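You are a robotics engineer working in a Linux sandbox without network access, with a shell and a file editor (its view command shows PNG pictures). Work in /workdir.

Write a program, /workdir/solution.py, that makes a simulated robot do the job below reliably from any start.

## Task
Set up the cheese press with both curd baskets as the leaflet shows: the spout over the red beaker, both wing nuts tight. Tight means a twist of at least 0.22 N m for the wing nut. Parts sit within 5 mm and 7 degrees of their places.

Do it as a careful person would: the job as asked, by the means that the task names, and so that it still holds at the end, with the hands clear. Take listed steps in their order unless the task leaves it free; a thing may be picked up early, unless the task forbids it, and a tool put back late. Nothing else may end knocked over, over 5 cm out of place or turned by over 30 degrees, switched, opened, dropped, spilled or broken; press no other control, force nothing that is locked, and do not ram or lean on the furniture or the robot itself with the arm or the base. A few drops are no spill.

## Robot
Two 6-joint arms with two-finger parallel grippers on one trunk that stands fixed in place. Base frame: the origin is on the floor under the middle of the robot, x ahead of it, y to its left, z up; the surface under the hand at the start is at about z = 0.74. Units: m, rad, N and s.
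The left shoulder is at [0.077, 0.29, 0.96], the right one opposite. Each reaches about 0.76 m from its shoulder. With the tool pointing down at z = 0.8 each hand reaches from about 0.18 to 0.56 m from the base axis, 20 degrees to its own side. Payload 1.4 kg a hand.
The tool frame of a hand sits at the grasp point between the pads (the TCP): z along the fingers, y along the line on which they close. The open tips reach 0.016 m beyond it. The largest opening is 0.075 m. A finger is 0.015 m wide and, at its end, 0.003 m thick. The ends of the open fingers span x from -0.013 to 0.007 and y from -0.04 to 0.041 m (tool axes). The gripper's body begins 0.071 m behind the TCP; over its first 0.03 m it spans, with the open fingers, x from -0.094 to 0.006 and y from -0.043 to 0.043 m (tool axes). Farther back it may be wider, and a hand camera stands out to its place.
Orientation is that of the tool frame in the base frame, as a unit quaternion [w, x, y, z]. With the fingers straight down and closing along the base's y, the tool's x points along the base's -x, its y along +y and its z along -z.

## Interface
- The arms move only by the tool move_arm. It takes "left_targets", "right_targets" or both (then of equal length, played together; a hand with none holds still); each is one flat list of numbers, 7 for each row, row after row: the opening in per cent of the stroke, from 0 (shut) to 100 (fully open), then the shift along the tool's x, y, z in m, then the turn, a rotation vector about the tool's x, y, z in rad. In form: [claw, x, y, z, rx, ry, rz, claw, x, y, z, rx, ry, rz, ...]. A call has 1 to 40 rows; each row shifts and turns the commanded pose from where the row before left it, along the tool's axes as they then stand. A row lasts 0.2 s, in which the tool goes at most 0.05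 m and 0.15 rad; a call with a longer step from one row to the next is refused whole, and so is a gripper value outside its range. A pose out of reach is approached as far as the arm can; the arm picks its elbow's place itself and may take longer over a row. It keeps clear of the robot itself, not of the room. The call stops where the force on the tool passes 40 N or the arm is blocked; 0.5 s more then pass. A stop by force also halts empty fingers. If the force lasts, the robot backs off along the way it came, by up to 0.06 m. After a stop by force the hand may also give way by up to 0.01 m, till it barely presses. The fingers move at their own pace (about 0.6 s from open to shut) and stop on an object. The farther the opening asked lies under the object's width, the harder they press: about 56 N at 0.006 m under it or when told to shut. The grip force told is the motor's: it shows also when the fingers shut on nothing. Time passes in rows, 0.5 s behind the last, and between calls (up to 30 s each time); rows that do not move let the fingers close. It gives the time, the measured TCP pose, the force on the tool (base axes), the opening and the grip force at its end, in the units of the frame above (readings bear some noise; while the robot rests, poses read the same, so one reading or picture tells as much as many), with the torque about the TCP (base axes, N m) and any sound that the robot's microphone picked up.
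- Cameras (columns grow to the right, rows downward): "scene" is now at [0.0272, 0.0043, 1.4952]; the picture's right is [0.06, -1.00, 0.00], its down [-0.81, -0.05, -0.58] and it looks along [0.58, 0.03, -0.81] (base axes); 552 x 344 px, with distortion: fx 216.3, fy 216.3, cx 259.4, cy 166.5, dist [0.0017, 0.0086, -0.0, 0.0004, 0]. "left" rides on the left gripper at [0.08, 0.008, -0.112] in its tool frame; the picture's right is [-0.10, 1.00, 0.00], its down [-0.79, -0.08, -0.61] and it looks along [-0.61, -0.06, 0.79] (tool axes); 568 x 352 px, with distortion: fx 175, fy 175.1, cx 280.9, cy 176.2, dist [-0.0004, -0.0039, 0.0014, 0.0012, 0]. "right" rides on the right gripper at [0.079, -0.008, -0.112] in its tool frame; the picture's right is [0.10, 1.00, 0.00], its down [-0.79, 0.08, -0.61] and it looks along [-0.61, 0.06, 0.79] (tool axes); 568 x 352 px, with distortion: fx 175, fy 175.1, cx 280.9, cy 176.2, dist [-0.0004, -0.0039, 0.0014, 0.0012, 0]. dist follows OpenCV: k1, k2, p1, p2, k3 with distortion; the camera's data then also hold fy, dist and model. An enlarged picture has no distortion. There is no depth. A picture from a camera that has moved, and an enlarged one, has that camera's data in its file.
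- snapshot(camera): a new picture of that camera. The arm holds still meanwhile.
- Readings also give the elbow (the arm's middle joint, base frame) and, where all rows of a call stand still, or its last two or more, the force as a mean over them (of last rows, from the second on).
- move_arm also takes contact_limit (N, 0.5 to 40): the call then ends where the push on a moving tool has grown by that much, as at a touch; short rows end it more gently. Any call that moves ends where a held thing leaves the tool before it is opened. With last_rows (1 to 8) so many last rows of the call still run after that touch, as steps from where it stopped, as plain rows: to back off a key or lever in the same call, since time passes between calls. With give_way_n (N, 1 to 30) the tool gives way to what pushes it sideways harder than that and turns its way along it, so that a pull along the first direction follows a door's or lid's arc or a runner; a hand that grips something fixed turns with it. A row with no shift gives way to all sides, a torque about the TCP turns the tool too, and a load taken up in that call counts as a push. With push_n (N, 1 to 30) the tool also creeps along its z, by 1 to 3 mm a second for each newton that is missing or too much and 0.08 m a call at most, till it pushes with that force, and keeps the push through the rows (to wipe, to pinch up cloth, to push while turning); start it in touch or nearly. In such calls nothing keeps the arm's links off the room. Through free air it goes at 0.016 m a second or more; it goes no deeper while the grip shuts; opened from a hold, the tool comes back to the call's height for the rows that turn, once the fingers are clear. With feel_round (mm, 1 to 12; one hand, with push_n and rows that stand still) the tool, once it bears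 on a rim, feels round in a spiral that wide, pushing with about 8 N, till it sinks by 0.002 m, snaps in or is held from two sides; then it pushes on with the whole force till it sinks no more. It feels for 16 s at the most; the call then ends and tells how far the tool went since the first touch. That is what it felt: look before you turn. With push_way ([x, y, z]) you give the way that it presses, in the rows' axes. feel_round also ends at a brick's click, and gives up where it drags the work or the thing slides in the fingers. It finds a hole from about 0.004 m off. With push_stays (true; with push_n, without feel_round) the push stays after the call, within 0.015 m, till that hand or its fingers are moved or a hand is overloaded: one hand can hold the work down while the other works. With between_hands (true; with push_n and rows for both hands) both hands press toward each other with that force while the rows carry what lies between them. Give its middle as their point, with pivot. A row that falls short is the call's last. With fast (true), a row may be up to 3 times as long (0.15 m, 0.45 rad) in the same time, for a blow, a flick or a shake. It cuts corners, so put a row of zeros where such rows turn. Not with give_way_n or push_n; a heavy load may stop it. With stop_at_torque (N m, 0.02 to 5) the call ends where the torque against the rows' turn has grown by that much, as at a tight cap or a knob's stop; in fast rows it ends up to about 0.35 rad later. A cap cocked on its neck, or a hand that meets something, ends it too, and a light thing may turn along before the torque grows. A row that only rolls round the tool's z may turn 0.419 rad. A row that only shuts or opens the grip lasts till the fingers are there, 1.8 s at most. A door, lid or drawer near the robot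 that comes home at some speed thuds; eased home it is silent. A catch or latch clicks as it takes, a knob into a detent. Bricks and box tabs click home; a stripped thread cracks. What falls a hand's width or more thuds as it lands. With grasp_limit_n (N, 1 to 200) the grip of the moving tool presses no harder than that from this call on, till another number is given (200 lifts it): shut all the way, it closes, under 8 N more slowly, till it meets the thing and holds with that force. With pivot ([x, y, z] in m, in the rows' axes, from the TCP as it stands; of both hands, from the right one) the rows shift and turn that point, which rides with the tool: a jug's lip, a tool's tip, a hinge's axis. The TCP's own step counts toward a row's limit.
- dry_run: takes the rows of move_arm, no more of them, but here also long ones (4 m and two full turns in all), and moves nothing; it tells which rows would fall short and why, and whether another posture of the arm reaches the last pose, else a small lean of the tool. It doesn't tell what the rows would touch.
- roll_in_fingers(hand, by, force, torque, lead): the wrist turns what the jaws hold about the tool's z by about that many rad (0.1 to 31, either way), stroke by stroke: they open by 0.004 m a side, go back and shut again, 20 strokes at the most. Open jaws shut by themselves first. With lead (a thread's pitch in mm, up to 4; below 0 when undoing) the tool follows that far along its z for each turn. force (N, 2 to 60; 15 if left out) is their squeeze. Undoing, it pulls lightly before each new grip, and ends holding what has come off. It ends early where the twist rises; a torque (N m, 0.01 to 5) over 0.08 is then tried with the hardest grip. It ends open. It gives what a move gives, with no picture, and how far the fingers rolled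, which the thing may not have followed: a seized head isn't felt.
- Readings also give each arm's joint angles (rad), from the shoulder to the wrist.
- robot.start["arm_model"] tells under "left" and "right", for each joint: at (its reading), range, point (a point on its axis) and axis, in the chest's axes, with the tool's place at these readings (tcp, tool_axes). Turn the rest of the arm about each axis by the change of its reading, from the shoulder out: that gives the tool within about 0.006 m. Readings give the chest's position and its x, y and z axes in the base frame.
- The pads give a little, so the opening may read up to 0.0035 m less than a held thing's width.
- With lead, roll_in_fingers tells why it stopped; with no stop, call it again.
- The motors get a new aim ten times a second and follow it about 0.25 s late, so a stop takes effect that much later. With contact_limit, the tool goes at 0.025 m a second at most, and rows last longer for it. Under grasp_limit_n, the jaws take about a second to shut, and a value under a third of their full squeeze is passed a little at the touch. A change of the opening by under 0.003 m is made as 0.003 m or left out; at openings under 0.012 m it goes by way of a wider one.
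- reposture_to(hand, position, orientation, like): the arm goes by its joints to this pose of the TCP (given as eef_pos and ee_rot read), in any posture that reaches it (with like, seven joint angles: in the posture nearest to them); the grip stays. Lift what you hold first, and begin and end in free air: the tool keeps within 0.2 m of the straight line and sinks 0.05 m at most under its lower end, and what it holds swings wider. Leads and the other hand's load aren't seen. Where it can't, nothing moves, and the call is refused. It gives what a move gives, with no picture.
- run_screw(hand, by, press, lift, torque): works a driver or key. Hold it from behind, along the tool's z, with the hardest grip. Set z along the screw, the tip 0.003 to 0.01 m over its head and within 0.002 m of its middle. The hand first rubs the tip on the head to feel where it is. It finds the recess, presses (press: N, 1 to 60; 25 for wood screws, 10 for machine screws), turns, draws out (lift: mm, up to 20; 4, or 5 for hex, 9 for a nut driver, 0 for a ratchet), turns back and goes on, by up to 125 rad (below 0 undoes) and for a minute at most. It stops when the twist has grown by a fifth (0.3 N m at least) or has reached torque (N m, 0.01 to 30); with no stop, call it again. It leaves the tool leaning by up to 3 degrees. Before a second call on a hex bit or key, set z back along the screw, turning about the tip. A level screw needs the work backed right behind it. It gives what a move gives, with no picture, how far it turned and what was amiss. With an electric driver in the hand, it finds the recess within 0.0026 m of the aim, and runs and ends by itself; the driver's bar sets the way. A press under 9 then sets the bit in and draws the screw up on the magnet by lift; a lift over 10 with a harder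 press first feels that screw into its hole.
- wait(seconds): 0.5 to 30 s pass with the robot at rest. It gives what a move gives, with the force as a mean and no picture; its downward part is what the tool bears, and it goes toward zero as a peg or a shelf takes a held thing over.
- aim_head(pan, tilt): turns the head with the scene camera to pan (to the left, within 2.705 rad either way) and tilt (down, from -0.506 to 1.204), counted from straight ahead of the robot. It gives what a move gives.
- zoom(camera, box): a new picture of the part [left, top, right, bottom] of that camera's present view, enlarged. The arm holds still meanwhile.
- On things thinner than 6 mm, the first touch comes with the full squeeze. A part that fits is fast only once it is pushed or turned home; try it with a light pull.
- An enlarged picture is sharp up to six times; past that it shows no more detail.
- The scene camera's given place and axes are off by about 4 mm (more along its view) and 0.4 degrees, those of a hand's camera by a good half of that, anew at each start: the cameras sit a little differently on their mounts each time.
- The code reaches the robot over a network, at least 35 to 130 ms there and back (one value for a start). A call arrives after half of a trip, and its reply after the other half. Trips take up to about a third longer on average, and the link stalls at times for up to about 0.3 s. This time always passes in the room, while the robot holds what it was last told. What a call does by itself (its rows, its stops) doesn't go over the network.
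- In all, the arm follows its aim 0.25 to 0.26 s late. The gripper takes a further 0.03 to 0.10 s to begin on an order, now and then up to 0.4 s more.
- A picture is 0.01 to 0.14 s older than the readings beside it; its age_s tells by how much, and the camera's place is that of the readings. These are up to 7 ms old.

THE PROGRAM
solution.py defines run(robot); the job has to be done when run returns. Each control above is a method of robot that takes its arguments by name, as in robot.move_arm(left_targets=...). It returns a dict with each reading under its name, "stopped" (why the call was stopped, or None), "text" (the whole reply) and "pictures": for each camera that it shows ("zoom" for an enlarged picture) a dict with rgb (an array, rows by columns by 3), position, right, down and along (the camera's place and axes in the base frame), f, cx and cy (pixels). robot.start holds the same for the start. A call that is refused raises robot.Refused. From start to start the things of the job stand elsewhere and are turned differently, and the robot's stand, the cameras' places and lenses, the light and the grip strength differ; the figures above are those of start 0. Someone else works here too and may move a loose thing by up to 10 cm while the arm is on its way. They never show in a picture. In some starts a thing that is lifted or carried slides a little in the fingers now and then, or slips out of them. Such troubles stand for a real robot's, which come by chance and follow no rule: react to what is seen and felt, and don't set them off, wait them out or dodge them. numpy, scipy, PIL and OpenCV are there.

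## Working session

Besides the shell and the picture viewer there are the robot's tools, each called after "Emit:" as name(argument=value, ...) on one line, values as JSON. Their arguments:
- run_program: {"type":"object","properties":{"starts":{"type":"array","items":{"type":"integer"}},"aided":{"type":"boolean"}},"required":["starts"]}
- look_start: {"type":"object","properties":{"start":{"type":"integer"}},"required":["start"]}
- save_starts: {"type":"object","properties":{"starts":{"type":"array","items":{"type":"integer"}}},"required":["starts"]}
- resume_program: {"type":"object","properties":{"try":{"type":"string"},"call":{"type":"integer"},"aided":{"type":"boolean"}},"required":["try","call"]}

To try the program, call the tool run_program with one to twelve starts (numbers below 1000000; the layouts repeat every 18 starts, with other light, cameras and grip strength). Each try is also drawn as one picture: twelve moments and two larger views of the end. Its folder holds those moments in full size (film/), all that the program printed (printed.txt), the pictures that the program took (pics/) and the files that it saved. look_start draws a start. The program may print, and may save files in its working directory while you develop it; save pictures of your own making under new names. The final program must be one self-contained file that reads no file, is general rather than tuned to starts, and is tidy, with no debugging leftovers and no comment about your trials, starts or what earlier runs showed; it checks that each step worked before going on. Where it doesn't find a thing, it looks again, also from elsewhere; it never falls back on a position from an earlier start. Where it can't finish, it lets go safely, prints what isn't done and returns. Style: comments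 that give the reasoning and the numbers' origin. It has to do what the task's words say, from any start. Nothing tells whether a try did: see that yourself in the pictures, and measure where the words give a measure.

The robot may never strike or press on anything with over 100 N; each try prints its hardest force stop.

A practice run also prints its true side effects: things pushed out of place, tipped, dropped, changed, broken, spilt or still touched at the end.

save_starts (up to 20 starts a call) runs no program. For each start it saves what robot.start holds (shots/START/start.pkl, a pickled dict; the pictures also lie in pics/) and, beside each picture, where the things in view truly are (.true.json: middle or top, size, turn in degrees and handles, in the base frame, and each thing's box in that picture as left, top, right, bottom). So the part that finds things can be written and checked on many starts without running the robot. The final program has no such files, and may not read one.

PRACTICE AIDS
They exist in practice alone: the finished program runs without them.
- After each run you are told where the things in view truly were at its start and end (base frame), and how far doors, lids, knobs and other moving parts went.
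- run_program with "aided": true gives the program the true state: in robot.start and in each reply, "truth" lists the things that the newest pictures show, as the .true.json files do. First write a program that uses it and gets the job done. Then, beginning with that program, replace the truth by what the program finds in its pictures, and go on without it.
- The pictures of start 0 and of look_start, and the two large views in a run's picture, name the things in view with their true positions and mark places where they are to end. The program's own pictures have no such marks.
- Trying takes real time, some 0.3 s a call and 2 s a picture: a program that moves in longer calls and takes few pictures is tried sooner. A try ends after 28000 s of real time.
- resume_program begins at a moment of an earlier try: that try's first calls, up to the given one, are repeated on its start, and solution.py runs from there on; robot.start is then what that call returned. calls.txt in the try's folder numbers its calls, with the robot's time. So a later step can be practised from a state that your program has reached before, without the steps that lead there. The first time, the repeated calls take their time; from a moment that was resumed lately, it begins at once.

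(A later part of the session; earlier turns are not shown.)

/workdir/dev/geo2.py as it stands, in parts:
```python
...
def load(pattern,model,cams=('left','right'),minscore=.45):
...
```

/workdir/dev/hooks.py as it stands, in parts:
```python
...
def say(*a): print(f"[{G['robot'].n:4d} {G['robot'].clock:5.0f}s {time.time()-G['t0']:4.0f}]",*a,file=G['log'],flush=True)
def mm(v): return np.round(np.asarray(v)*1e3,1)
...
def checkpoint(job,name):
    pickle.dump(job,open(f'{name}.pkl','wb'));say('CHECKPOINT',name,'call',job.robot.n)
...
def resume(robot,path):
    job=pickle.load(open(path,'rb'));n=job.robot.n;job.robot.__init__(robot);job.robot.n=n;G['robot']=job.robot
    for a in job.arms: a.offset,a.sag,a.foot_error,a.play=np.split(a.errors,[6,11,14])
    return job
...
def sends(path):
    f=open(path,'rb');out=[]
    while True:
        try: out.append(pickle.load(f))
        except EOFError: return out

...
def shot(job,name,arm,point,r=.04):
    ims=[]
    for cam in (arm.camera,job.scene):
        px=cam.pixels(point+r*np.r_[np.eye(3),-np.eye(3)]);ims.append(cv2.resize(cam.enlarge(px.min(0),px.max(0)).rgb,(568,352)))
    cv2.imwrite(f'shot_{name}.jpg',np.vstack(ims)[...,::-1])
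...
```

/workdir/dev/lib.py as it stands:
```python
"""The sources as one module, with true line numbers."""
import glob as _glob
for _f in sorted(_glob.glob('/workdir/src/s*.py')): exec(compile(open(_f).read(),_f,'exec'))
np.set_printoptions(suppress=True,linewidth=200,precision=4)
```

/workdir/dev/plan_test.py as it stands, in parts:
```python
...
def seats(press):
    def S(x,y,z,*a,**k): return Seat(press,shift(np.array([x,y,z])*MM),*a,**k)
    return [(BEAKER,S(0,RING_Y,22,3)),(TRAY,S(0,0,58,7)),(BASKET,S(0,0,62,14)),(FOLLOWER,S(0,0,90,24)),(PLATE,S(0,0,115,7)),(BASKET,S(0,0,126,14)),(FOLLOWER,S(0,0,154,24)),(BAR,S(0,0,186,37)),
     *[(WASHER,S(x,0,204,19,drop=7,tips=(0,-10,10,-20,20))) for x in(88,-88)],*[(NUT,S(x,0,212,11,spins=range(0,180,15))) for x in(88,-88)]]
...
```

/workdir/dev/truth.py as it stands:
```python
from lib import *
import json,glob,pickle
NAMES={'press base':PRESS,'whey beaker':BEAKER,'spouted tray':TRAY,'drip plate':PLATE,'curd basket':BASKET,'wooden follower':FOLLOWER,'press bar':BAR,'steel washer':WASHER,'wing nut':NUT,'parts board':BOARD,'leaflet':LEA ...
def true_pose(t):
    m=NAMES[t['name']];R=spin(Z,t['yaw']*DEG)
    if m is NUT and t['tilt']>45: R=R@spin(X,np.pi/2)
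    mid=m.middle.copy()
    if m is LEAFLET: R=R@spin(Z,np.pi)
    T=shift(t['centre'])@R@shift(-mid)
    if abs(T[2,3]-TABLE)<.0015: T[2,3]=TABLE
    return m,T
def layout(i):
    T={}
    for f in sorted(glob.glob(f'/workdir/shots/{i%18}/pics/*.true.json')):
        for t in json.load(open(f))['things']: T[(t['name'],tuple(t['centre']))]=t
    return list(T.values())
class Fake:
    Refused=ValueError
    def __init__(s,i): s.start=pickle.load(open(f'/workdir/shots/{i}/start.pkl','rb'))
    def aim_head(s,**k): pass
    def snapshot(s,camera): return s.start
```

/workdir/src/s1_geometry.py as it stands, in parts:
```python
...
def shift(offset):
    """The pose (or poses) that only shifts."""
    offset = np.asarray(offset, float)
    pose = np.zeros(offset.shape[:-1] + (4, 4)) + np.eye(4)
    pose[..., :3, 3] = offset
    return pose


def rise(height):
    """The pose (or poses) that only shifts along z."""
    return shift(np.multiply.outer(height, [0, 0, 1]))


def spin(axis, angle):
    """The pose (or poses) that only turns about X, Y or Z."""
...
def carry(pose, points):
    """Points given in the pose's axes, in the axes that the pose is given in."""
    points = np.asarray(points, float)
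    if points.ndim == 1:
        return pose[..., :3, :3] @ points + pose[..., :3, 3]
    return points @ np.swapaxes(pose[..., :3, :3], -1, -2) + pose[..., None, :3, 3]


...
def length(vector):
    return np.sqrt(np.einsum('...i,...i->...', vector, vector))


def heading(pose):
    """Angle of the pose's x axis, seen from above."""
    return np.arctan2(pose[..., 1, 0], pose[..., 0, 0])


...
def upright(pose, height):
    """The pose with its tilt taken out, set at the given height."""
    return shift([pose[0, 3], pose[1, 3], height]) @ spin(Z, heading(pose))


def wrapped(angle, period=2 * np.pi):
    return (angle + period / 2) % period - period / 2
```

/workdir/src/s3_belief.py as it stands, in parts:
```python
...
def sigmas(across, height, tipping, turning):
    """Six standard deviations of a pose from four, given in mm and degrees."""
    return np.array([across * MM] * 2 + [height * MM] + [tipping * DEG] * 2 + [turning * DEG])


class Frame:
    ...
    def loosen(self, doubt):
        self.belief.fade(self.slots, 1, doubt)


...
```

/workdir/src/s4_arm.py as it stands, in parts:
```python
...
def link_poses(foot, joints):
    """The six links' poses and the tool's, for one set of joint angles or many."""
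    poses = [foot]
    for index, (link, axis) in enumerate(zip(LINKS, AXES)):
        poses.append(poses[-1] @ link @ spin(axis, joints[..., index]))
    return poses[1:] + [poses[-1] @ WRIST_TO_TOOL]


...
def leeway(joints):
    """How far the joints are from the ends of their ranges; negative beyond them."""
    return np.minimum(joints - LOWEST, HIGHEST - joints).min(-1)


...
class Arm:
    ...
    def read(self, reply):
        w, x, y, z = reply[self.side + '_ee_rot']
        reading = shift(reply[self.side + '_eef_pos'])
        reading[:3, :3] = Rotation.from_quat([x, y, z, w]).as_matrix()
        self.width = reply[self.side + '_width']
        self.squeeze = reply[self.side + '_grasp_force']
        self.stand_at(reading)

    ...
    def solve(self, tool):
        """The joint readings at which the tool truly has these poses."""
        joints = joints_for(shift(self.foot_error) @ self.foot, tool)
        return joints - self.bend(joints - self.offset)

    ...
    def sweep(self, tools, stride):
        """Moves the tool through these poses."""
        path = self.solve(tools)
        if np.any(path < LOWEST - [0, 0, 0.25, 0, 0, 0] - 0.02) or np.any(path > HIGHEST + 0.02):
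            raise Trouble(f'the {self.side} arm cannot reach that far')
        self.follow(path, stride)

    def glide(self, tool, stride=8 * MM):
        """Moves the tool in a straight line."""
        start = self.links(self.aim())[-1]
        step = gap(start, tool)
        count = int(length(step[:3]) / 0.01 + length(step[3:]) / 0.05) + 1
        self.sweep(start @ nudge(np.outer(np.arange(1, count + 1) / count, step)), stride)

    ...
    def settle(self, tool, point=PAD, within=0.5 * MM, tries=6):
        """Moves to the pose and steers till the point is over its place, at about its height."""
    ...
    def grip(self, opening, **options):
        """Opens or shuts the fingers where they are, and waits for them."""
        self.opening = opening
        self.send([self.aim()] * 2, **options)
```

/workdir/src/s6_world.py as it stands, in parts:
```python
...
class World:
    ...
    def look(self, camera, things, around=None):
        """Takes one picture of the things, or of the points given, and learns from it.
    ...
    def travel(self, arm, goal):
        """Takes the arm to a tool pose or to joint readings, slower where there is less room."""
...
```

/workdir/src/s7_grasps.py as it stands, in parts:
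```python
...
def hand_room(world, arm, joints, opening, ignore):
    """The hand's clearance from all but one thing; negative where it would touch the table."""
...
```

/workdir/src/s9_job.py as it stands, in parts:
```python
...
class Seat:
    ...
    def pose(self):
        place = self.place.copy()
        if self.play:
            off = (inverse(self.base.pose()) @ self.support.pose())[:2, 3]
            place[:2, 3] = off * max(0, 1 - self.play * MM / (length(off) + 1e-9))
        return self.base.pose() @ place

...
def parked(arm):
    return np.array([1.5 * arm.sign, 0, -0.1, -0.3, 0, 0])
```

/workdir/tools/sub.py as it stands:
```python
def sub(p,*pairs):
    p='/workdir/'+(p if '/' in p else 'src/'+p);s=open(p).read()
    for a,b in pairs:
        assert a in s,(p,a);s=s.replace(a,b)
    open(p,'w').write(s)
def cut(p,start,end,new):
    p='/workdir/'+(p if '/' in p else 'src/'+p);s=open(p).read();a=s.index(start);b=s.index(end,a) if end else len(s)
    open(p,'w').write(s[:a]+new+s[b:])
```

```bash
cd /workdir; cut -c8-140 runs/022_start1/log.txt | grep -v "not in view" | tail -60 | grep -v "steer.*lead.*xx"
```

```text
1065s   62]   fit 6 left bar n=179 sc=0.86 d=[-0.   0.5  0.5] [-0.5 -0.2  0.1] chi=4.0 sig=[0.7 0.5 0.4]
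1065s   62]   fit 6 left press n=58 sc=0.70 d=[-0.4 -0.2  0.1] [ 0.  -0.  -0.1] chi=2.1 sig=[0.7 0.7 0.2]
1065s   63]   fit 7 scene bar n=91 sc=0.91 d=[ 0.1 -0.5 -0. ] [ 0.1 -0.  -0. ] chi=1.8 sig=[0.4 0.3 0.2]
1068s   65] steer       miss [ 0.9 -0.8  0.8] rot [-0.06 -0.36 -0.02] lead [0.8 0.5 3.6]
1068s   66] steer       miss [0.1 0.7 0.6] rot [-0.11 -0.03 -0.04] lead [0.5 0.3 4.3]
1069s   66] steer       miss [-0.2 -0.1  0.6] rot [-0.12 -0.03 -0.03] lead [0.6 0.7 4.2]
1069s   66] settle left miss [-0.2 -0.1  0.6] 0.13
1070s   67] steer       miss [-0.7  0.5 -0. ] rot [-0.12 -0.03 -0.03] lead [0.6 0.6 4.1]
1071s   68] steer       miss [-1.5  0.2 -1.7] rot [-0.08  0.35  0.07] lead [0.9 0.7 3.6]
1072s   69] steer       miss [ 0.  1. -1.] rot [0.15 0.22 0.03] lead [1.3 0.3 2.8]
1072s   70] steer       miss [-0.7 -0.5 -2.2] rot [0.14 0.22 0.05] lead [1.4 1.  2.6]
1073s   72] steer       miss [-0.1  1.1 -3.8] rot [ 0.02  0.33 -0.02] lead [1.5 0.5 2.3]
1074s   74] steer       miss [-1.6 -0.5 -4.7] rot [-0.12  0.37 -0.19] lead [1.7 1.2 2. ]
1075s   77] steer       miss [-1.7 -0.6 -6.6] rot [ 0.12  0.46 -0.09] lead [2.  0.4 1.3]
1076s   79] steer       miss [-0.6  1.4 -7.5] rot [-0.23  0.31 -0.14] lead [ 2.3 -0.5  0.5]
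1076s   79] lower left above 3.5 miss [-0.6  1.4 -3.5] F [-0.3, 0.0, 2.9]
1078s   83] steer       miss [ 0.3 -0.3  0.3] rot [-0.06 -0.43 -0.01] lead [-2.5 -0.2 -0.6]
1078s   83] settle left miss [ 0.3 -0.3  0.3] 0.44
1078s   83]   fit 8 left wing nut n=188 sc=0.84 d=[ 0.1 -0.   0. ] [0.1 0.1 0.2] chi=0.6 sig=[0.3 0.4 0.3]
1078s   83]   fit 8 left bar n=186 sc=0.84 d=[ 0.2 -0.3  0.9] [-0.4 -0.2  0. ] chi=2.6 sig=[0.8 0.6 0.6]
1078s   83]   fit 8 left press n=58 sc=0.71 d=[-0.7 -0.4  0. ] [ 0.  -0.  -0.2] chi=2.8 sig=[0.7 0.7 0.2]
1078s   84]   fit 9 scene bar n=90 sc=0.90 d=[ 0.  -0.3  0. ] [ 0.1 -0.  -0. ] chi=1.1 sig=[0.5 0.3 0.2]
1080s   86] steer       miss [ 0.5 -1.  -0.9] rot [ 0.03 -0.02 -0.11] lead [-1.6 -0.9  1.1]
1081s   87] steer       miss [ 1.1  0.2 -0.7] rot [-0.06  0.01 -0.06] lead [-1.9 -1.4  1.6]
1082s   88] steer       miss [ 0.9 -0.3 -0.8] rot [-0.06  0.01 -0.05] lead [-2.2 -1.   2.1]
1083s   89] steer       miss [ 0.3 -1.2 -0.7] rot [ 0.03 -0.02 -0.1 ] lead [-2.5 -0.9  2.7]
1084s   89] steer       miss [ 0.5 -0.2 -1.2] rot [-0.03  0.05  0.2 ] lead [-2.7 -1.6  3.2]
1084s   89] settle left miss [ 0.5 -0.2 -1.2] 0.21
1084s   90] steer       miss [-0.5 -0.4 -1.1] rot [0.12 0.04 0.24] lead [-2.9 -1.6  3.5]
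1085s   91] steer       miss [-0.7  1.5 -2.5] rot [0.02 0.31 0.14] lead [-2.8 -2.   3.3]
1086s   92] steer       miss [-0.8  2.2 -4.7] rot [-0.12  0.48  0.07] lead [-2.4 -1.3  2.5]
1087s   93] steer       miss [-1.1  1.  -4.2] rot [0.08 0.32 0.24] lead [-2.  -0.2  1.6]
1088s   94] steer       miss [ 0.1 -0.6 -3.1] rot [ 0.02 -0.16 -0.07] lead [-1.5  0.2  0.7]
1088s   95] steer       miss [ 0.2 -0.5 -4.6] rot [ 0.02 -0.16 -0.07] lead [-1.6 -0.2  0.9]
1089s   97] steer       miss [ 0.5  0.6 -5.8] rot [-0.22  0.1  -0.1 ] lead [-1.8 -0.4  1.2]
1090s  100] steer       miss [-0.4  0.6 -7. ] rot [-0.18  0.35 -0.15] lead [-1.8  0.1  1.3]
1090s  100] lower left above 3.0 miss [-0.4  0.6 -3. ] F [0.2, -0.2, 1.5]
1092s  103] steer       miss [ 0.3 -1.6  1.2] rot [ 0.32 -0.45 -0.1 ] lead [-6.   0.3  1.1]
1093s  104] steer       miss [1.2 0.  1.5] rot [ 0.15 -0.4   0.  ] lead [-6.  -0.6  1.7]
1094s  105] steer       miss [0.6 0.4 0.6] rot [ 0.01 -0.29 -0.04] lead [-6.  -0.2  2.3]
1094s  105] settle left miss [0.6 0.4 0.6] 0.30
1094s  106]   fit 10 left wing nut n=187 sc=0.84 d=[ 0.1 -0.1  0. ] [-0.   0.   0.3] chi=0.7 sig=[0.3 0.4 0.3]
1094s  106]   fit 10 left bar n=174 sc=0.84 d=[ 0.2 -0.   0.4] [-0.2 -0.1  0. ] chi=1.4 sig=[0.8 0.6 0.5]
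1094s  106]   fit 10 left press n=58 sc=0.70 d=[-0.5 -0.5  0. ] [ 0.  -0.  -0.2] chi=2.7 sig=[0.7 0.7 0.2]
1094s  107]   fit 11 scene bar n=90 sc=0.89 d=[ 0.  -0.2  0. ] [ 0.1 -0.  -0. ] chi=0.9 sig=[0.6 0.3 0.2]
1096s  109] steer       miss [-1.1  1.  -1. ] rot [-0.14  0.18 -0.02] lead [-3.4 -0.7  2.1]
1097s  109] steer       miss [-1.  1. -1.] rot [-0.08  0.19  0.08] lead [-3.  -0.4  1.2]
1098s  110] steer       miss [-0.2 -0.4  0.5] rot [-0.16  0.03  0.03] lead [-2.5 -0.1  0.5]
1098s  110] settle left miss [-0.2 -0.4  0.5] 0.17
1099s  111] steer       miss [-0.2  0.6 -1.7] rot [-0.07  0.14  0.09] lead [-2.6 -0.4  0.5]
1100s  112] steer       miss [-0.3 -0.4 -1.2] rot [-0.16  0.03  0.03] lead [-2.4 -0.1  0.2]
1100s  112] steer       miss [ 1.   0.3 -1.3] rot [-0.15  0.04  0.02] lead [-2.4 -0.4  0.2]
1101s  113] steer       miss [ 1.  -0.5 -2.2] rot [ 0.3  -0.11 -0.12] lead [-2.7  0.   0.7]
1102s  114] steer       miss [-0.5 -1.3 -4.1] rot [0.45 0.16 0.03] lead [-3.1  0.1  1.4]
1103s  115] steer       miss [ 0.1  0.1 -4.8] rot [-0.13  0.14  0.01] lead [-3.1 -0.8  1.4]
1104s  116] steer       miss [ 0.2 -0.6 -5.2] rot [-0.07  0.15  0.11] lead [-3.2 -0.7  1.5]
1104s  116] steer       miss [ 0.6  0.1 -4.9] rot [-0.07 -0.13 -0.  ] lead [-3.4 -1.   1.8]
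1105s  117] steer       miss [ 0.4  1.3 -5.6] rot [-0.14  0.06  0.02] lead [-3.5 -0.8  2.1]
1105s  117] lower left above 0.1 miss [ 0.4  1.3 -0.1] F [5.8, -2.9, 1.2]
1107s  121] TROUBLE the left arm was stopped in row 1 (left hand): the held thing left the tool; the commanded pose is now the measur
```

```bash
cd /workdir; tail -2 runs/022_start1/calls.txt; cd dev;python - <<'E'
from hooks import *
for s in sends('../runs/022_start1/sends.pkl')[-6:]:
    foot=shift([.06,.3,.96]);print(s['n'],mm(link_poses(foot,s['cmd'])[-1][:3,3]),mm(link_poses(foot,s['q'])[-1][:3,3]),s['F'],s['w'])
for k in (3,6,8,10):
    d=pickle.load(open(f'../runs/022_start1/fits/{k:03d}_1.pkl','rb'));T=d['mount']@d['pose'];print(mm(carry(T,[[.022,0,.011],[.022,0,.02],[-.022,0,.011],[-.022,0,.02]])).tolist())
    c=carry(d['campose']@d['pose'],NUT.middle);print(mm(c),[(t['name'],t['centre'],t['tilt']) for t in d['truth'] if t['name'] in('wing nut','steel washer','press base')])
E
cd ..; cat > solution.py <<'E'
import sys;sys.path.insert(0,'/workdir/dev')
from hooks import *
def run(robot):
    r=robot.zoom(camera='left',box=[190,60,372,173]);cv2.imwrite('a.jpg',r['pictures']['zoom']['rgb'][...,::-1]);print([t for t in r['truth'] if t['name']=='wing nut'],robot.start['left_width'])
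E
```

```text
1003 1105.2 s move_arm
1004 1106.8 s move_arm
999 [ 525.6   38.7 1001.9] [ 523.6   40.6 1003.8] [-0.6, -0.1, 0.8] 0.042
1000 [ 525.4   37.9 1000.5] [ 523.    39.4 1003. ] [0.8, -0.2, 0.9] 0.042
1001 [525.5  37.9 999. ] [ 522.9   40.1 1001.9] [0.2, 0.6, 0.3] 0.042
1002 [525.7  37.4 997.6] [ 522.7   39.3 1000. ] [-2.4, 1.5, 0.6] 0.042
1003 [526.1  37.5 996.1] [522.8  38.1 999.2] [5.8, -2.9, 1.2] 0.042
1004 [522.   42.4 993.7] [522.   42.4 993.7] [2.9, 0.2, 3.4] 0.0257
[[4.1, 20.9, 5.0], [-3.8, 21.1, 0.6], [-2.8, -21.3, 15.5], [-10.7, -21.1, 11.1]]
[ 344.6 -119.6  778.6] [('press base', [0.45, 0.059, 0.851], 0), ('steel washer', [0.539, 0.043, 0.946], 1), ('wing nut', [0.344, -0.119, 0.777], 89), ('wing nut', [0.365, 0.028, 0.957], 0)]
[[4.1, 20.9, 5.4], [-3.8, 21.1, 1.0], [-2.6, -21.3, 15.7], [-10.5, -21.1, 11.3]]
[542.4  43.1 981.3] [('press base', [0.45, 0.059, 0.851], 0), ('steel washer', [0.539, 0.043, 0.946], 1), ('wing nut', [0.541, 0.043, 0.983], 1), ('wing nut', [0.365, 0.028, 0.957], 0)]
[[4.0, 20.9, 5.7], [-3.8, 21.1, 1.3], [-2.6, -21.3, 16.1], [-10.5, -21.2, 11.7]]
[542.7  42.8 980.5] [('press base', [0.45, 0.059, 0.851], 0), ('steel washer', [0.539, 0.043, 0.946], 1), ('wing nut', [0.541, 0.044, 0.981], 1), ('wing nut', [0.365, 0.028, 0.957], 0)]
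[[4.0, 20.9, 5.7], [-3.8, 21.0, 1.3], [-2.6, -21.3, 16.2], [-10.5, -21.2, 11.8]]
[543.1  42.1 980.7] [('press base', [0.45, 0.059, 0.851], 0), ('steel washer', [0.539, 0.043, 0.946], 1), ('wing nut', [0.542, 0.043, 0.983], 1), ('wing nut', [0.365, 0.028, 0.957], 0)]
```

Emit:
resume_program(try="022_start1", call=1004, aided=true)

```text
start 1: the program ran to its end; ended at 1107 s after 1 calls; force stops 0; side effects: curd nut is still touched; picture: runs/023_start1/film.png
truly, at the start (base frame, m): press base middle [0.451, 0.06, 0.851], turned -175.0 degrees; whey beaker middle [0.286, 0.012, 0.756], turned -163.0 degrees; spouted tray middle [0.298, -0.145, 0.749], turned -156.0 degrees; drip plate middle [0.519, -0.15, 0.752], turned -104.0 degrees; curd basket middle [0.287, 0.241, 0.766], turned 110.0 degrees; wooden follower middle [0.28, 0.418, 0.756], turned -92.0 degrees; curd basket middle [0.487, 0.249, 0.766], turned 9.0 degrees; wooden follower middle [0.559, 0.427, 0.756], turned -32.0 degrees; press bar middle [0.548, -0.377, 0.749], turned -176.0 degrees; steel washer middle [0.36, -0.291, 0.757], turned -93.0 degrees; steel washer middle [0.407, -0.293, 0.757], turned -93.0 degrees; wing nut middle [0.492, -0.257, 0.748], turned -90.0 degrees; wing nut middle [0.312, -0.288, 0.759], turned -93.0 degrees; parts board middle [0.335, -0.289, 0.748], turned -93.0 degrees
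truly, at the end (base frame, m): press base middle [0.45, 0.058, 0.851], turned -175.0 degrees; whey beaker middle [0.445, 0.117, 0.779], turned 36.0 degrees; spouted tray middle [0.451, 0.045, 0.807], turned -175.0 degrees; drip plate middle [0.454, 0.035, 0.867], turned -128.0 degrees; curd basket middle [0.452, 0.033, 0.828], turned -119.0 degrees; curd basket middle [0.453, 0.033, 0.892], turned -11.0 degrees; wooden follower middle [0.452, 0.034, 0.91], turned -85.0 degrees; press bar middle [0.452, 0.035, 0.935], turned -174.0 degrees; steel washer middle [0.539, 0.042, 0.946], turned -122.0 degrees; wing nut middle [0.54, 0.042, 0.964], turned 104.0 degrees; wing nut middle [0.364, 0.027, 0.957], turned 57.0 degrees; leaflet middle [0.784, 0.048, 0.873], turned -106.0 degrees
[{'name': 'wing nut', 'centre': [0.54, 0.042, 0.964], 'size': [0.044, 0.017, 0.023], 'yaw': 104.0, 'tilt': 0, 'foot_top_z': [0.952, 0.975]}, {'name': 'wing nut', 'centre': [0.364, 0.027, 0.957], 'size': [0.044, 0.017, 0.023], 'yaw': 57.0, 'tilt': 0, 'foot_top_z': [0.945, 0.968]}] 0.0257
```

View /workdir/runs/023_start1/a.jpg

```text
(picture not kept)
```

```bash
cd /workdir
cat > solution.py <<'E'
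import sys;sys.path.insert(0,'/workdir/dev')
from hooks import *
def run(robot):
    job=resume(robot,'/workdir/runs/021_start1/nut0.pkl');P=job.press;job.robot.n=1004
    arm,R=job.arms
    for a in job.arms: a.read(robot.start);a.lead[:]=0
    arm.command=arm.reading;R.command=link_poses(R.foot,parked(R))[-1]
    th=min(job.all(NUT),key=lambda t:t.pose()[2,3])
    th.put(P,upright(P.pose()@shift([-.088,0,0]),.952)@spin(Z,(104+175)*DEG),np.diag(sigmas(.2,.3,.2,5)**2))
    arm.grip(.058);arm.glide(rise(.04)@arm.pose())
    job.look(arm.camera,[th,P]);checkpoint(job,'both')
    lean=65*DEG
    def tool(h,up=0,d=.010):
        c=carry(P.pose(),[-.088,0,0]);c[2]=th.pose()[2,3]+up
        return shift(c)@spin(Z,h)@shift([d,0,.003])@spin(Y,-lean)@DOWN@shift(-TIP_CORNERS[0])
    H=np.arange(180,-180,-2.5)*DEG;T=np.array([tool(h) for h in H]);q=arm.solve(T);ok=leeway(q)>.03;ok[ok]=hand_room(job,arm,q[ok],.056,th)>2*MM
    H=H[ok];say(np.degrees(H[[0,-1]]),len(H))
    def true_yaw():
        t=job.robot.snapshot(camera='scene')['truth']+job.robot.zoom(camera='left',box=[140,88,424,264])['truth'];t=[x for x in t if x['name']=='wing nut' and x['centre'][0]>.5][0];return t['yaw'],t['centre']
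    at=None
    for k in range(9):
        h=H[0]
        if at is None: job.travel(arm,tool(h,.03));arm.glide(tool(h))
        else: arm.sweep(np.array([tool(x) for x in np.linspace(at,h,20)[1:]]),12*MM)
        arm.settle(tool(h),within=1*MM);th.loosen(sigmas(.1,.3,.1,10)**2*np.eye(6));job.look(arm.camera,[th,P])
        y0,c=true_yaw();phi=lambda y,h:round(np.degrees(wrapped(h+np.pi/2-y*DEG,np.pi)))
        say('STROKE est',round(np.degrees(wrapped(heading(th.pose())-y0*DEG,np.pi))),'ahead',phi(y0,h),c)
        arm.grip(0,grasp_limit_n=40);y1,_=true_yaw();say('   pinched: ahead',phi(y1,h),'w',mm(arm.width))
        if k<4: shot(job,str(k),arm,th.pose()[:3,3])
        out=[];at=h
        while at>H[-1]+.01:
            nxt=max(H[-1],at-20*DEG);arm.sweep(np.array([tool(x) for x in np.linspace(at,nxt,3)[1:]]),12*MM);at=nxt
            r=job.robot.reading;Mz=r['left_moment'][2];out.append(f"{Mz:.2f}/{np.degrees(wrapped(heading(arm.pose()@spin(Z,np.pi/2))-heading(tool(at)@spin(Z,np.pi/2)))):.1f}/w{mm(arm.width)}")
        y2,_=true_yaw();say('   ',' '.join(out),'end ahead',phi(y2,at))
        th.local=th.local@spin(Z,wrapped(y2*DEG-heading(th.pose()),np.pi))
        arm.grip(.058)
    checkpoint(job,'up')
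E
```

```text
(no output)
```

Emit:
resume_program(try="022_start1", call=1004, aided=true)

```text
start 1: the program crashed; ended at 1130 s after 23 calls; force stops 0; side effects: curd bar is still touched; curd nut is still touched; picture: runs/024_start1/film.png
truly, at the start (base frame, m): press base middle [0.451, 0.06, 0.851], turned -175.0 degrees; whey beaker middle [0.286, 0.012, 0.756], turned -163.0 degrees; spouted tray middle [0.298, -0.145, 0.749], turned -156.0 degrees; drip plate middle [0.519, -0.15, 0.752], turned -104.0 degrees; curd basket middle [0.287, 0.241, 0.766], turned 110.0 degrees; wooden follower middle [0.28, 0.418, 0.756], turned -92.0 degrees; curd basket middle [0.487, 0.249, 0.766], turned 9.0 degrees; wooden follower middle [0.559, 0.427, 0.756], turned -32.0 degrees; press bar middle [0.548, -0.377, 0.749], turned -176.0 degrees; steel washer middle [0.36, -0.291, 0.757], turned -93.0 degrees; steel washer middle [0.407, -0.293, 0.757], turned -93.0 degrees; wing nut middle [0.492, -0.257, 0.748], turned -90.0 degrees; wing nut middle [0.312, -0.288, 0.759], turned -93.0 degrees; parts board middle [0.335, -0.289, 0.748], turned -93.0 degrees
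truly, at the end (base frame, m): press base middle [0.577, 0.132, 0.851], turned 81.0 degrees; spouted tray middle [0.563, 0.134, 0.807], turned 81.0 degrees; drip plate middle [0.553, 0.134, 0.867], turned 129.0 degrees; curd basket middle [0.552, 0.136, 0.828], turned 137.0 degrees; curd basket middle [0.551, 0.135, 0.892], turned -115.0 degrees; wooden follower middle [0.552, 0.136, 0.91], turned 171.0 degrees; press bar middle [0.554, 0.135, 0.935], turned 81.0 degrees; steel washer middle [0.539, 0.048, 0.946], turned 137.0 degrees; wing nut middle [0.539, 0.048, 0.964], turned -85.0 degrees; wing nut middle [0.567, 0.222, 0.957], turned -47.0 degrees; leaflet middle [0.784, 0.048, 0.873], turned -106.0 degrees
Traceback (most recent call last):
  File "solution.py", line 32, in run
    nxt=max(H[-1],at-20*DEG);arm.sweep(np.array([tool(x) for x in np.linspace(at,nxt,3)[1:]]),12*MM);at=nxt
                             ~~~~~~~~~^^^^^^^^^^^^^^^^^^^^^^^^^^^^^^^^^^^^^^^^^^^^^^^^^^^^^^^^^^^^^^
  File "/workdir/src/s4_arm.py", line 223, in sweep
    self.follow(path, stride)
    ~~~~~~~~~~~^^^^^^^^^^^^^^
  File "/workdir/src/s4_arm.py", line 216, in follow
    self.send(np.stack([np.interp(ticks, clock, angles) for angles in path.T], 1))
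    ~~~~~~~~~^^^^^^^^^^^^^^^^^^^^^^^^^^^^^^^^^^^^^^^^^^^^^^^^^^^^^^^^^^^^^^^^^^^^^
  File "/workdir/dev/hooks.py", line 87, in send
    try: return _send(self,joints,**k)
                ~~~~~^^^^^^^^^^^^^^^^^
  File "/workdir/src/s4_arm.py", line 200, in send
    raise Trouble(f'the {self.side} arm was {reply["stopped"]}')
lib.Trouble: the left arm was stopped in row 2 (left hand): the held thing left the tool; the commanded pose is now the measured one
```

```bash
cd /workdir; cut -c8-140 runs/024_start1/log.txt | grep -v "not in view\|steer\|left press\|grip\|settle"; cat runs/024_start1/printed.txt | tail -5
```

```text
1110s    7]   fit 1 left wing nut n=192 sc=0.68 d=[ 0.1 -0.2 -0.3] [-0.1 -0.  -0.1] chi=0.7 sig=[1.1 1.  1.3]
1110s    7] CHECKPOINT both call 1007
1110s    7] [ 40.  -97.5] 41
1114s    9] travel left to [0.543 0.036 1.003] q [-0.76  1.   -1.13 -0.22  1.11  1.44]
1118s   11]   fit 2 left wing nut n=157 sc=0.81 d=[ 0.3 -0.9 -0.1] [-0.1 -0.   0.5] chi=1.2 sig=[0.9 0.8 1.2]
1118s   13] STROKE est 1 ahead 26 [0.54, 0.042, 0.964]
1120s   19]    pinched: ahead 71 w 15.0
    try: return _send(self,joints,**k)
                ~~~~~^^^^^^^^^^^^^^^^^
  File "/workdir/src/s4_arm.py", line 200, in send
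    raise Trouble(f'the {self.side} arm was {reply["stopped"]}')
lib.Trouble: the left arm was stopped in row 2 (left hand): the held thing left the tool; the commanded pose is now the measured one
```

```bash
cd /workdir/dev; cat > t15.py <<'E'
from plan_test import *
H=np.arange(-180,180,5)*DEG;L=np.arange(0,96,5)*DEG
def grid(w,arm,th,p):
    # pivot 15.5 above the nut foot; lowest corner 3 mm above the foot, 2..10 beyond the axis
    d=np.interp(L,[0,30*DEG,65*DEG,90*DEG],[7,3,9,12])*MM
    T=shift(p)@spin(Z,H)[:,None]@shift(np.c_[d,0*d,0*d+np.interp(L,[60*DEG,90*DEG],[.003,.007])])@spin(Y,-L)@DOWN@shift(-TIP_CORNERS[0])
    q=arm.solve(T.reshape(-1,4,4));ok=leeway(q)>.03;ok[ok]=hand_room(w,arm,q[ok],.056,th)>1*MM
    return ok.reshape(len(H),len(L))
def best(ok):
    from scipy.ndimage import label
    lab,n=label(ok,np.ones((3,3)));return max([(np.ptp(np.nonzero(lab==k)[0])*5,k) for k in range(1,n+1)] or [(0,0)])[0]
for i in map(int,sys.argv[1:]) if sys.argv[1:] else range(18):
    w=Job(Fake(i));press=[w.add(*true_pose(t)) for t in layout(i) if t['name']=='press base'][0];nuts=[]
    for m,s in seats(press): th=w.add(m,s.pose()@rise(-.007*(m is NUT)));nuts=nuts[-1:]+[th]
    G=[[grid(w,arm,th,th.pose()[:3,3]) for arm in w.arms] for th in nuts]
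    print(i,[[int(best(g)) for g in gs] for gs in G],[round(min(length((th.pose()-a.foot)[:2,3]) for a in w.arms),2).item() for th in nuts])
    if sys.argv[1:]:
        for l in range(len(L))[::-1]: print('%2d'%(l*5),*[''.join('#' if x else '.' for x in g[6:-6,l]) for g in G[np.argmin([max(map(best,gs)) for gs in G])]])
E
python t15.py; python t15.py 1 13
```

```text
0 [[250, 85], [240, 145]] [0.33, 0.41]
1 [[245, 165], [135, 85]] [0.41, 0.54]
2 [[250, 155], [240, 105]] [0.29, 0.44]
3 [[240, 55], [155, 135]] [0.42, 0.47]
4 [[135, 135], [165, 65]] [0.51, 0.44]
5 [[245, 95], [145, 165]] [0.39, 0.45]
6 [[115, 140], [145, 80]] [0.53, 0.5]
7 [[110, 135], [145, 85]] [0.56, 0.52]
8 [[155, 135], [240, 60]] [0.46, 0.39]
9 [[155, 110], [250, 150]] [0.47, 0.31]
10 [[240, 240], [250, 135]] [0.41, 0.32]
11 [[155, 135], [240, 70]] [0.46, 0.39]
12 [[140, 90], [245, 135]] [0.53, 0.36]
13 [[70, 65], [245, 140]] [0.6, 0.44]
14 [[240, 140], [245, 65]] [0.39, 0.34]
15 [[145, 135], [245, 65]] [0.49, 0.43]
16 [[100, 80], [240, 150]] [0.57, 0.43]
17 [[240, 145], [245, 75]] [0.4, 0.34]
1 [[245, 165], [135, 85]] [0.41, 0.54]
95 ............#####........................................... ..............................................#####.........
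90 ...........############..................................... ........................................############........
85 ...........#############.................................... .......................................#############........
80 ...........##############.............#..................... ........................#.............#############.........
75 ...........################.........###..................... .........................##.........###############.........
70 ...........################.........###..................... .........................##.........##############..........
65 ...........#################.......###...................... ..........................##.......##############...........
60 ............################.......###...................... ...........................#.......##############...........
55 ............################.......###...................... ...........................#.......#############............
50 .............################.....###....................... ..................................#############.............
45 ..............###############.....##........................ ..................................###########...............
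40 ...............####################......................... ...................................######...................
35 .................################........................... ............................................................
30 .......................####................................. ............................................................
25 ............................................................ ............................................................
20 ............................................................ ............................................................
15 ............................................................ ............................................................
10 ............................................................ ............................................................
 5 ............................................................ ............................................................
 0 ............................................................ ............................................................
13 [[70, 65], [245, 140]] [0.6, 0.44]
95 .............###............................................ .............................................###............
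90 .............#########.................#.................... .......................................#########............
85 .............##########...............##.................... ......................................#########.............
80 .............###########.............###.................... .....................................#########..............
75 ..............############.........####..................... ...................................##########...............
70 ..............############.........####..................... ...................................#########................
65 ...............############.......####...................... ..................................########..................
60 ................###########.......###....................... ............................................................
55 .................##########.......##........................ ............................................................
50 ..................##########.....##......................... ............................................................
45 .....................#######................................ ............................................................
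40 ............................................................ ............................................................
35 ............................................................ ............................................................
30 ............................................................ ............................................................
25 ............................................................ ............................................................
20 ............................................................ ............................................................
15 ............................................................ ............................................................
10 ............................................................ ............................................................
 5 ............................................................ ............................................................
 0 ............................................................ ............................................................
```

```bash
cd /workdir; wc -l src/*.py dev/*.py; ls runs | tail -5
```

```text
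    27 src/s0_head.py
    88 src/s1_geometry.py
   168 src/s2_shapes.py
   113 src/s3_belief.py
   282 src/s4_arm.py
   196 src/s5_vision.py
   196 src/s6_world.py
   144 src/s7_grasps.py
   206 src/s9_job.py
   106 dev/core0.py
    55 dev/geo2.py
    31 dev/geo_parts.py
    15 dev/geo_press.py
   109 dev/hooks.py
    19 dev/kin0.py
     4 dev/lib.py
    23 dev/plan_test.py
    17 dev/t.py
     7 dev/t10.py
     9 dev/t11.py
     8 dev/t12.py
     8 dev/t13.py
    13 dev/t14.py
    18 dev/t15.py
    26 dev/t2.py
    33 dev/t3.py
     8 dev/t4.py
    11 dev/t5.py
    14 dev/t6.py
    13 dev/t7.py
    10 dev/t8.py
    18 dev/t9.py
    21 dev/truth.py
   129 dev/vis0.py
  2145 total
020_start1
021_start1
022_start1
023_start1
024_start1
```

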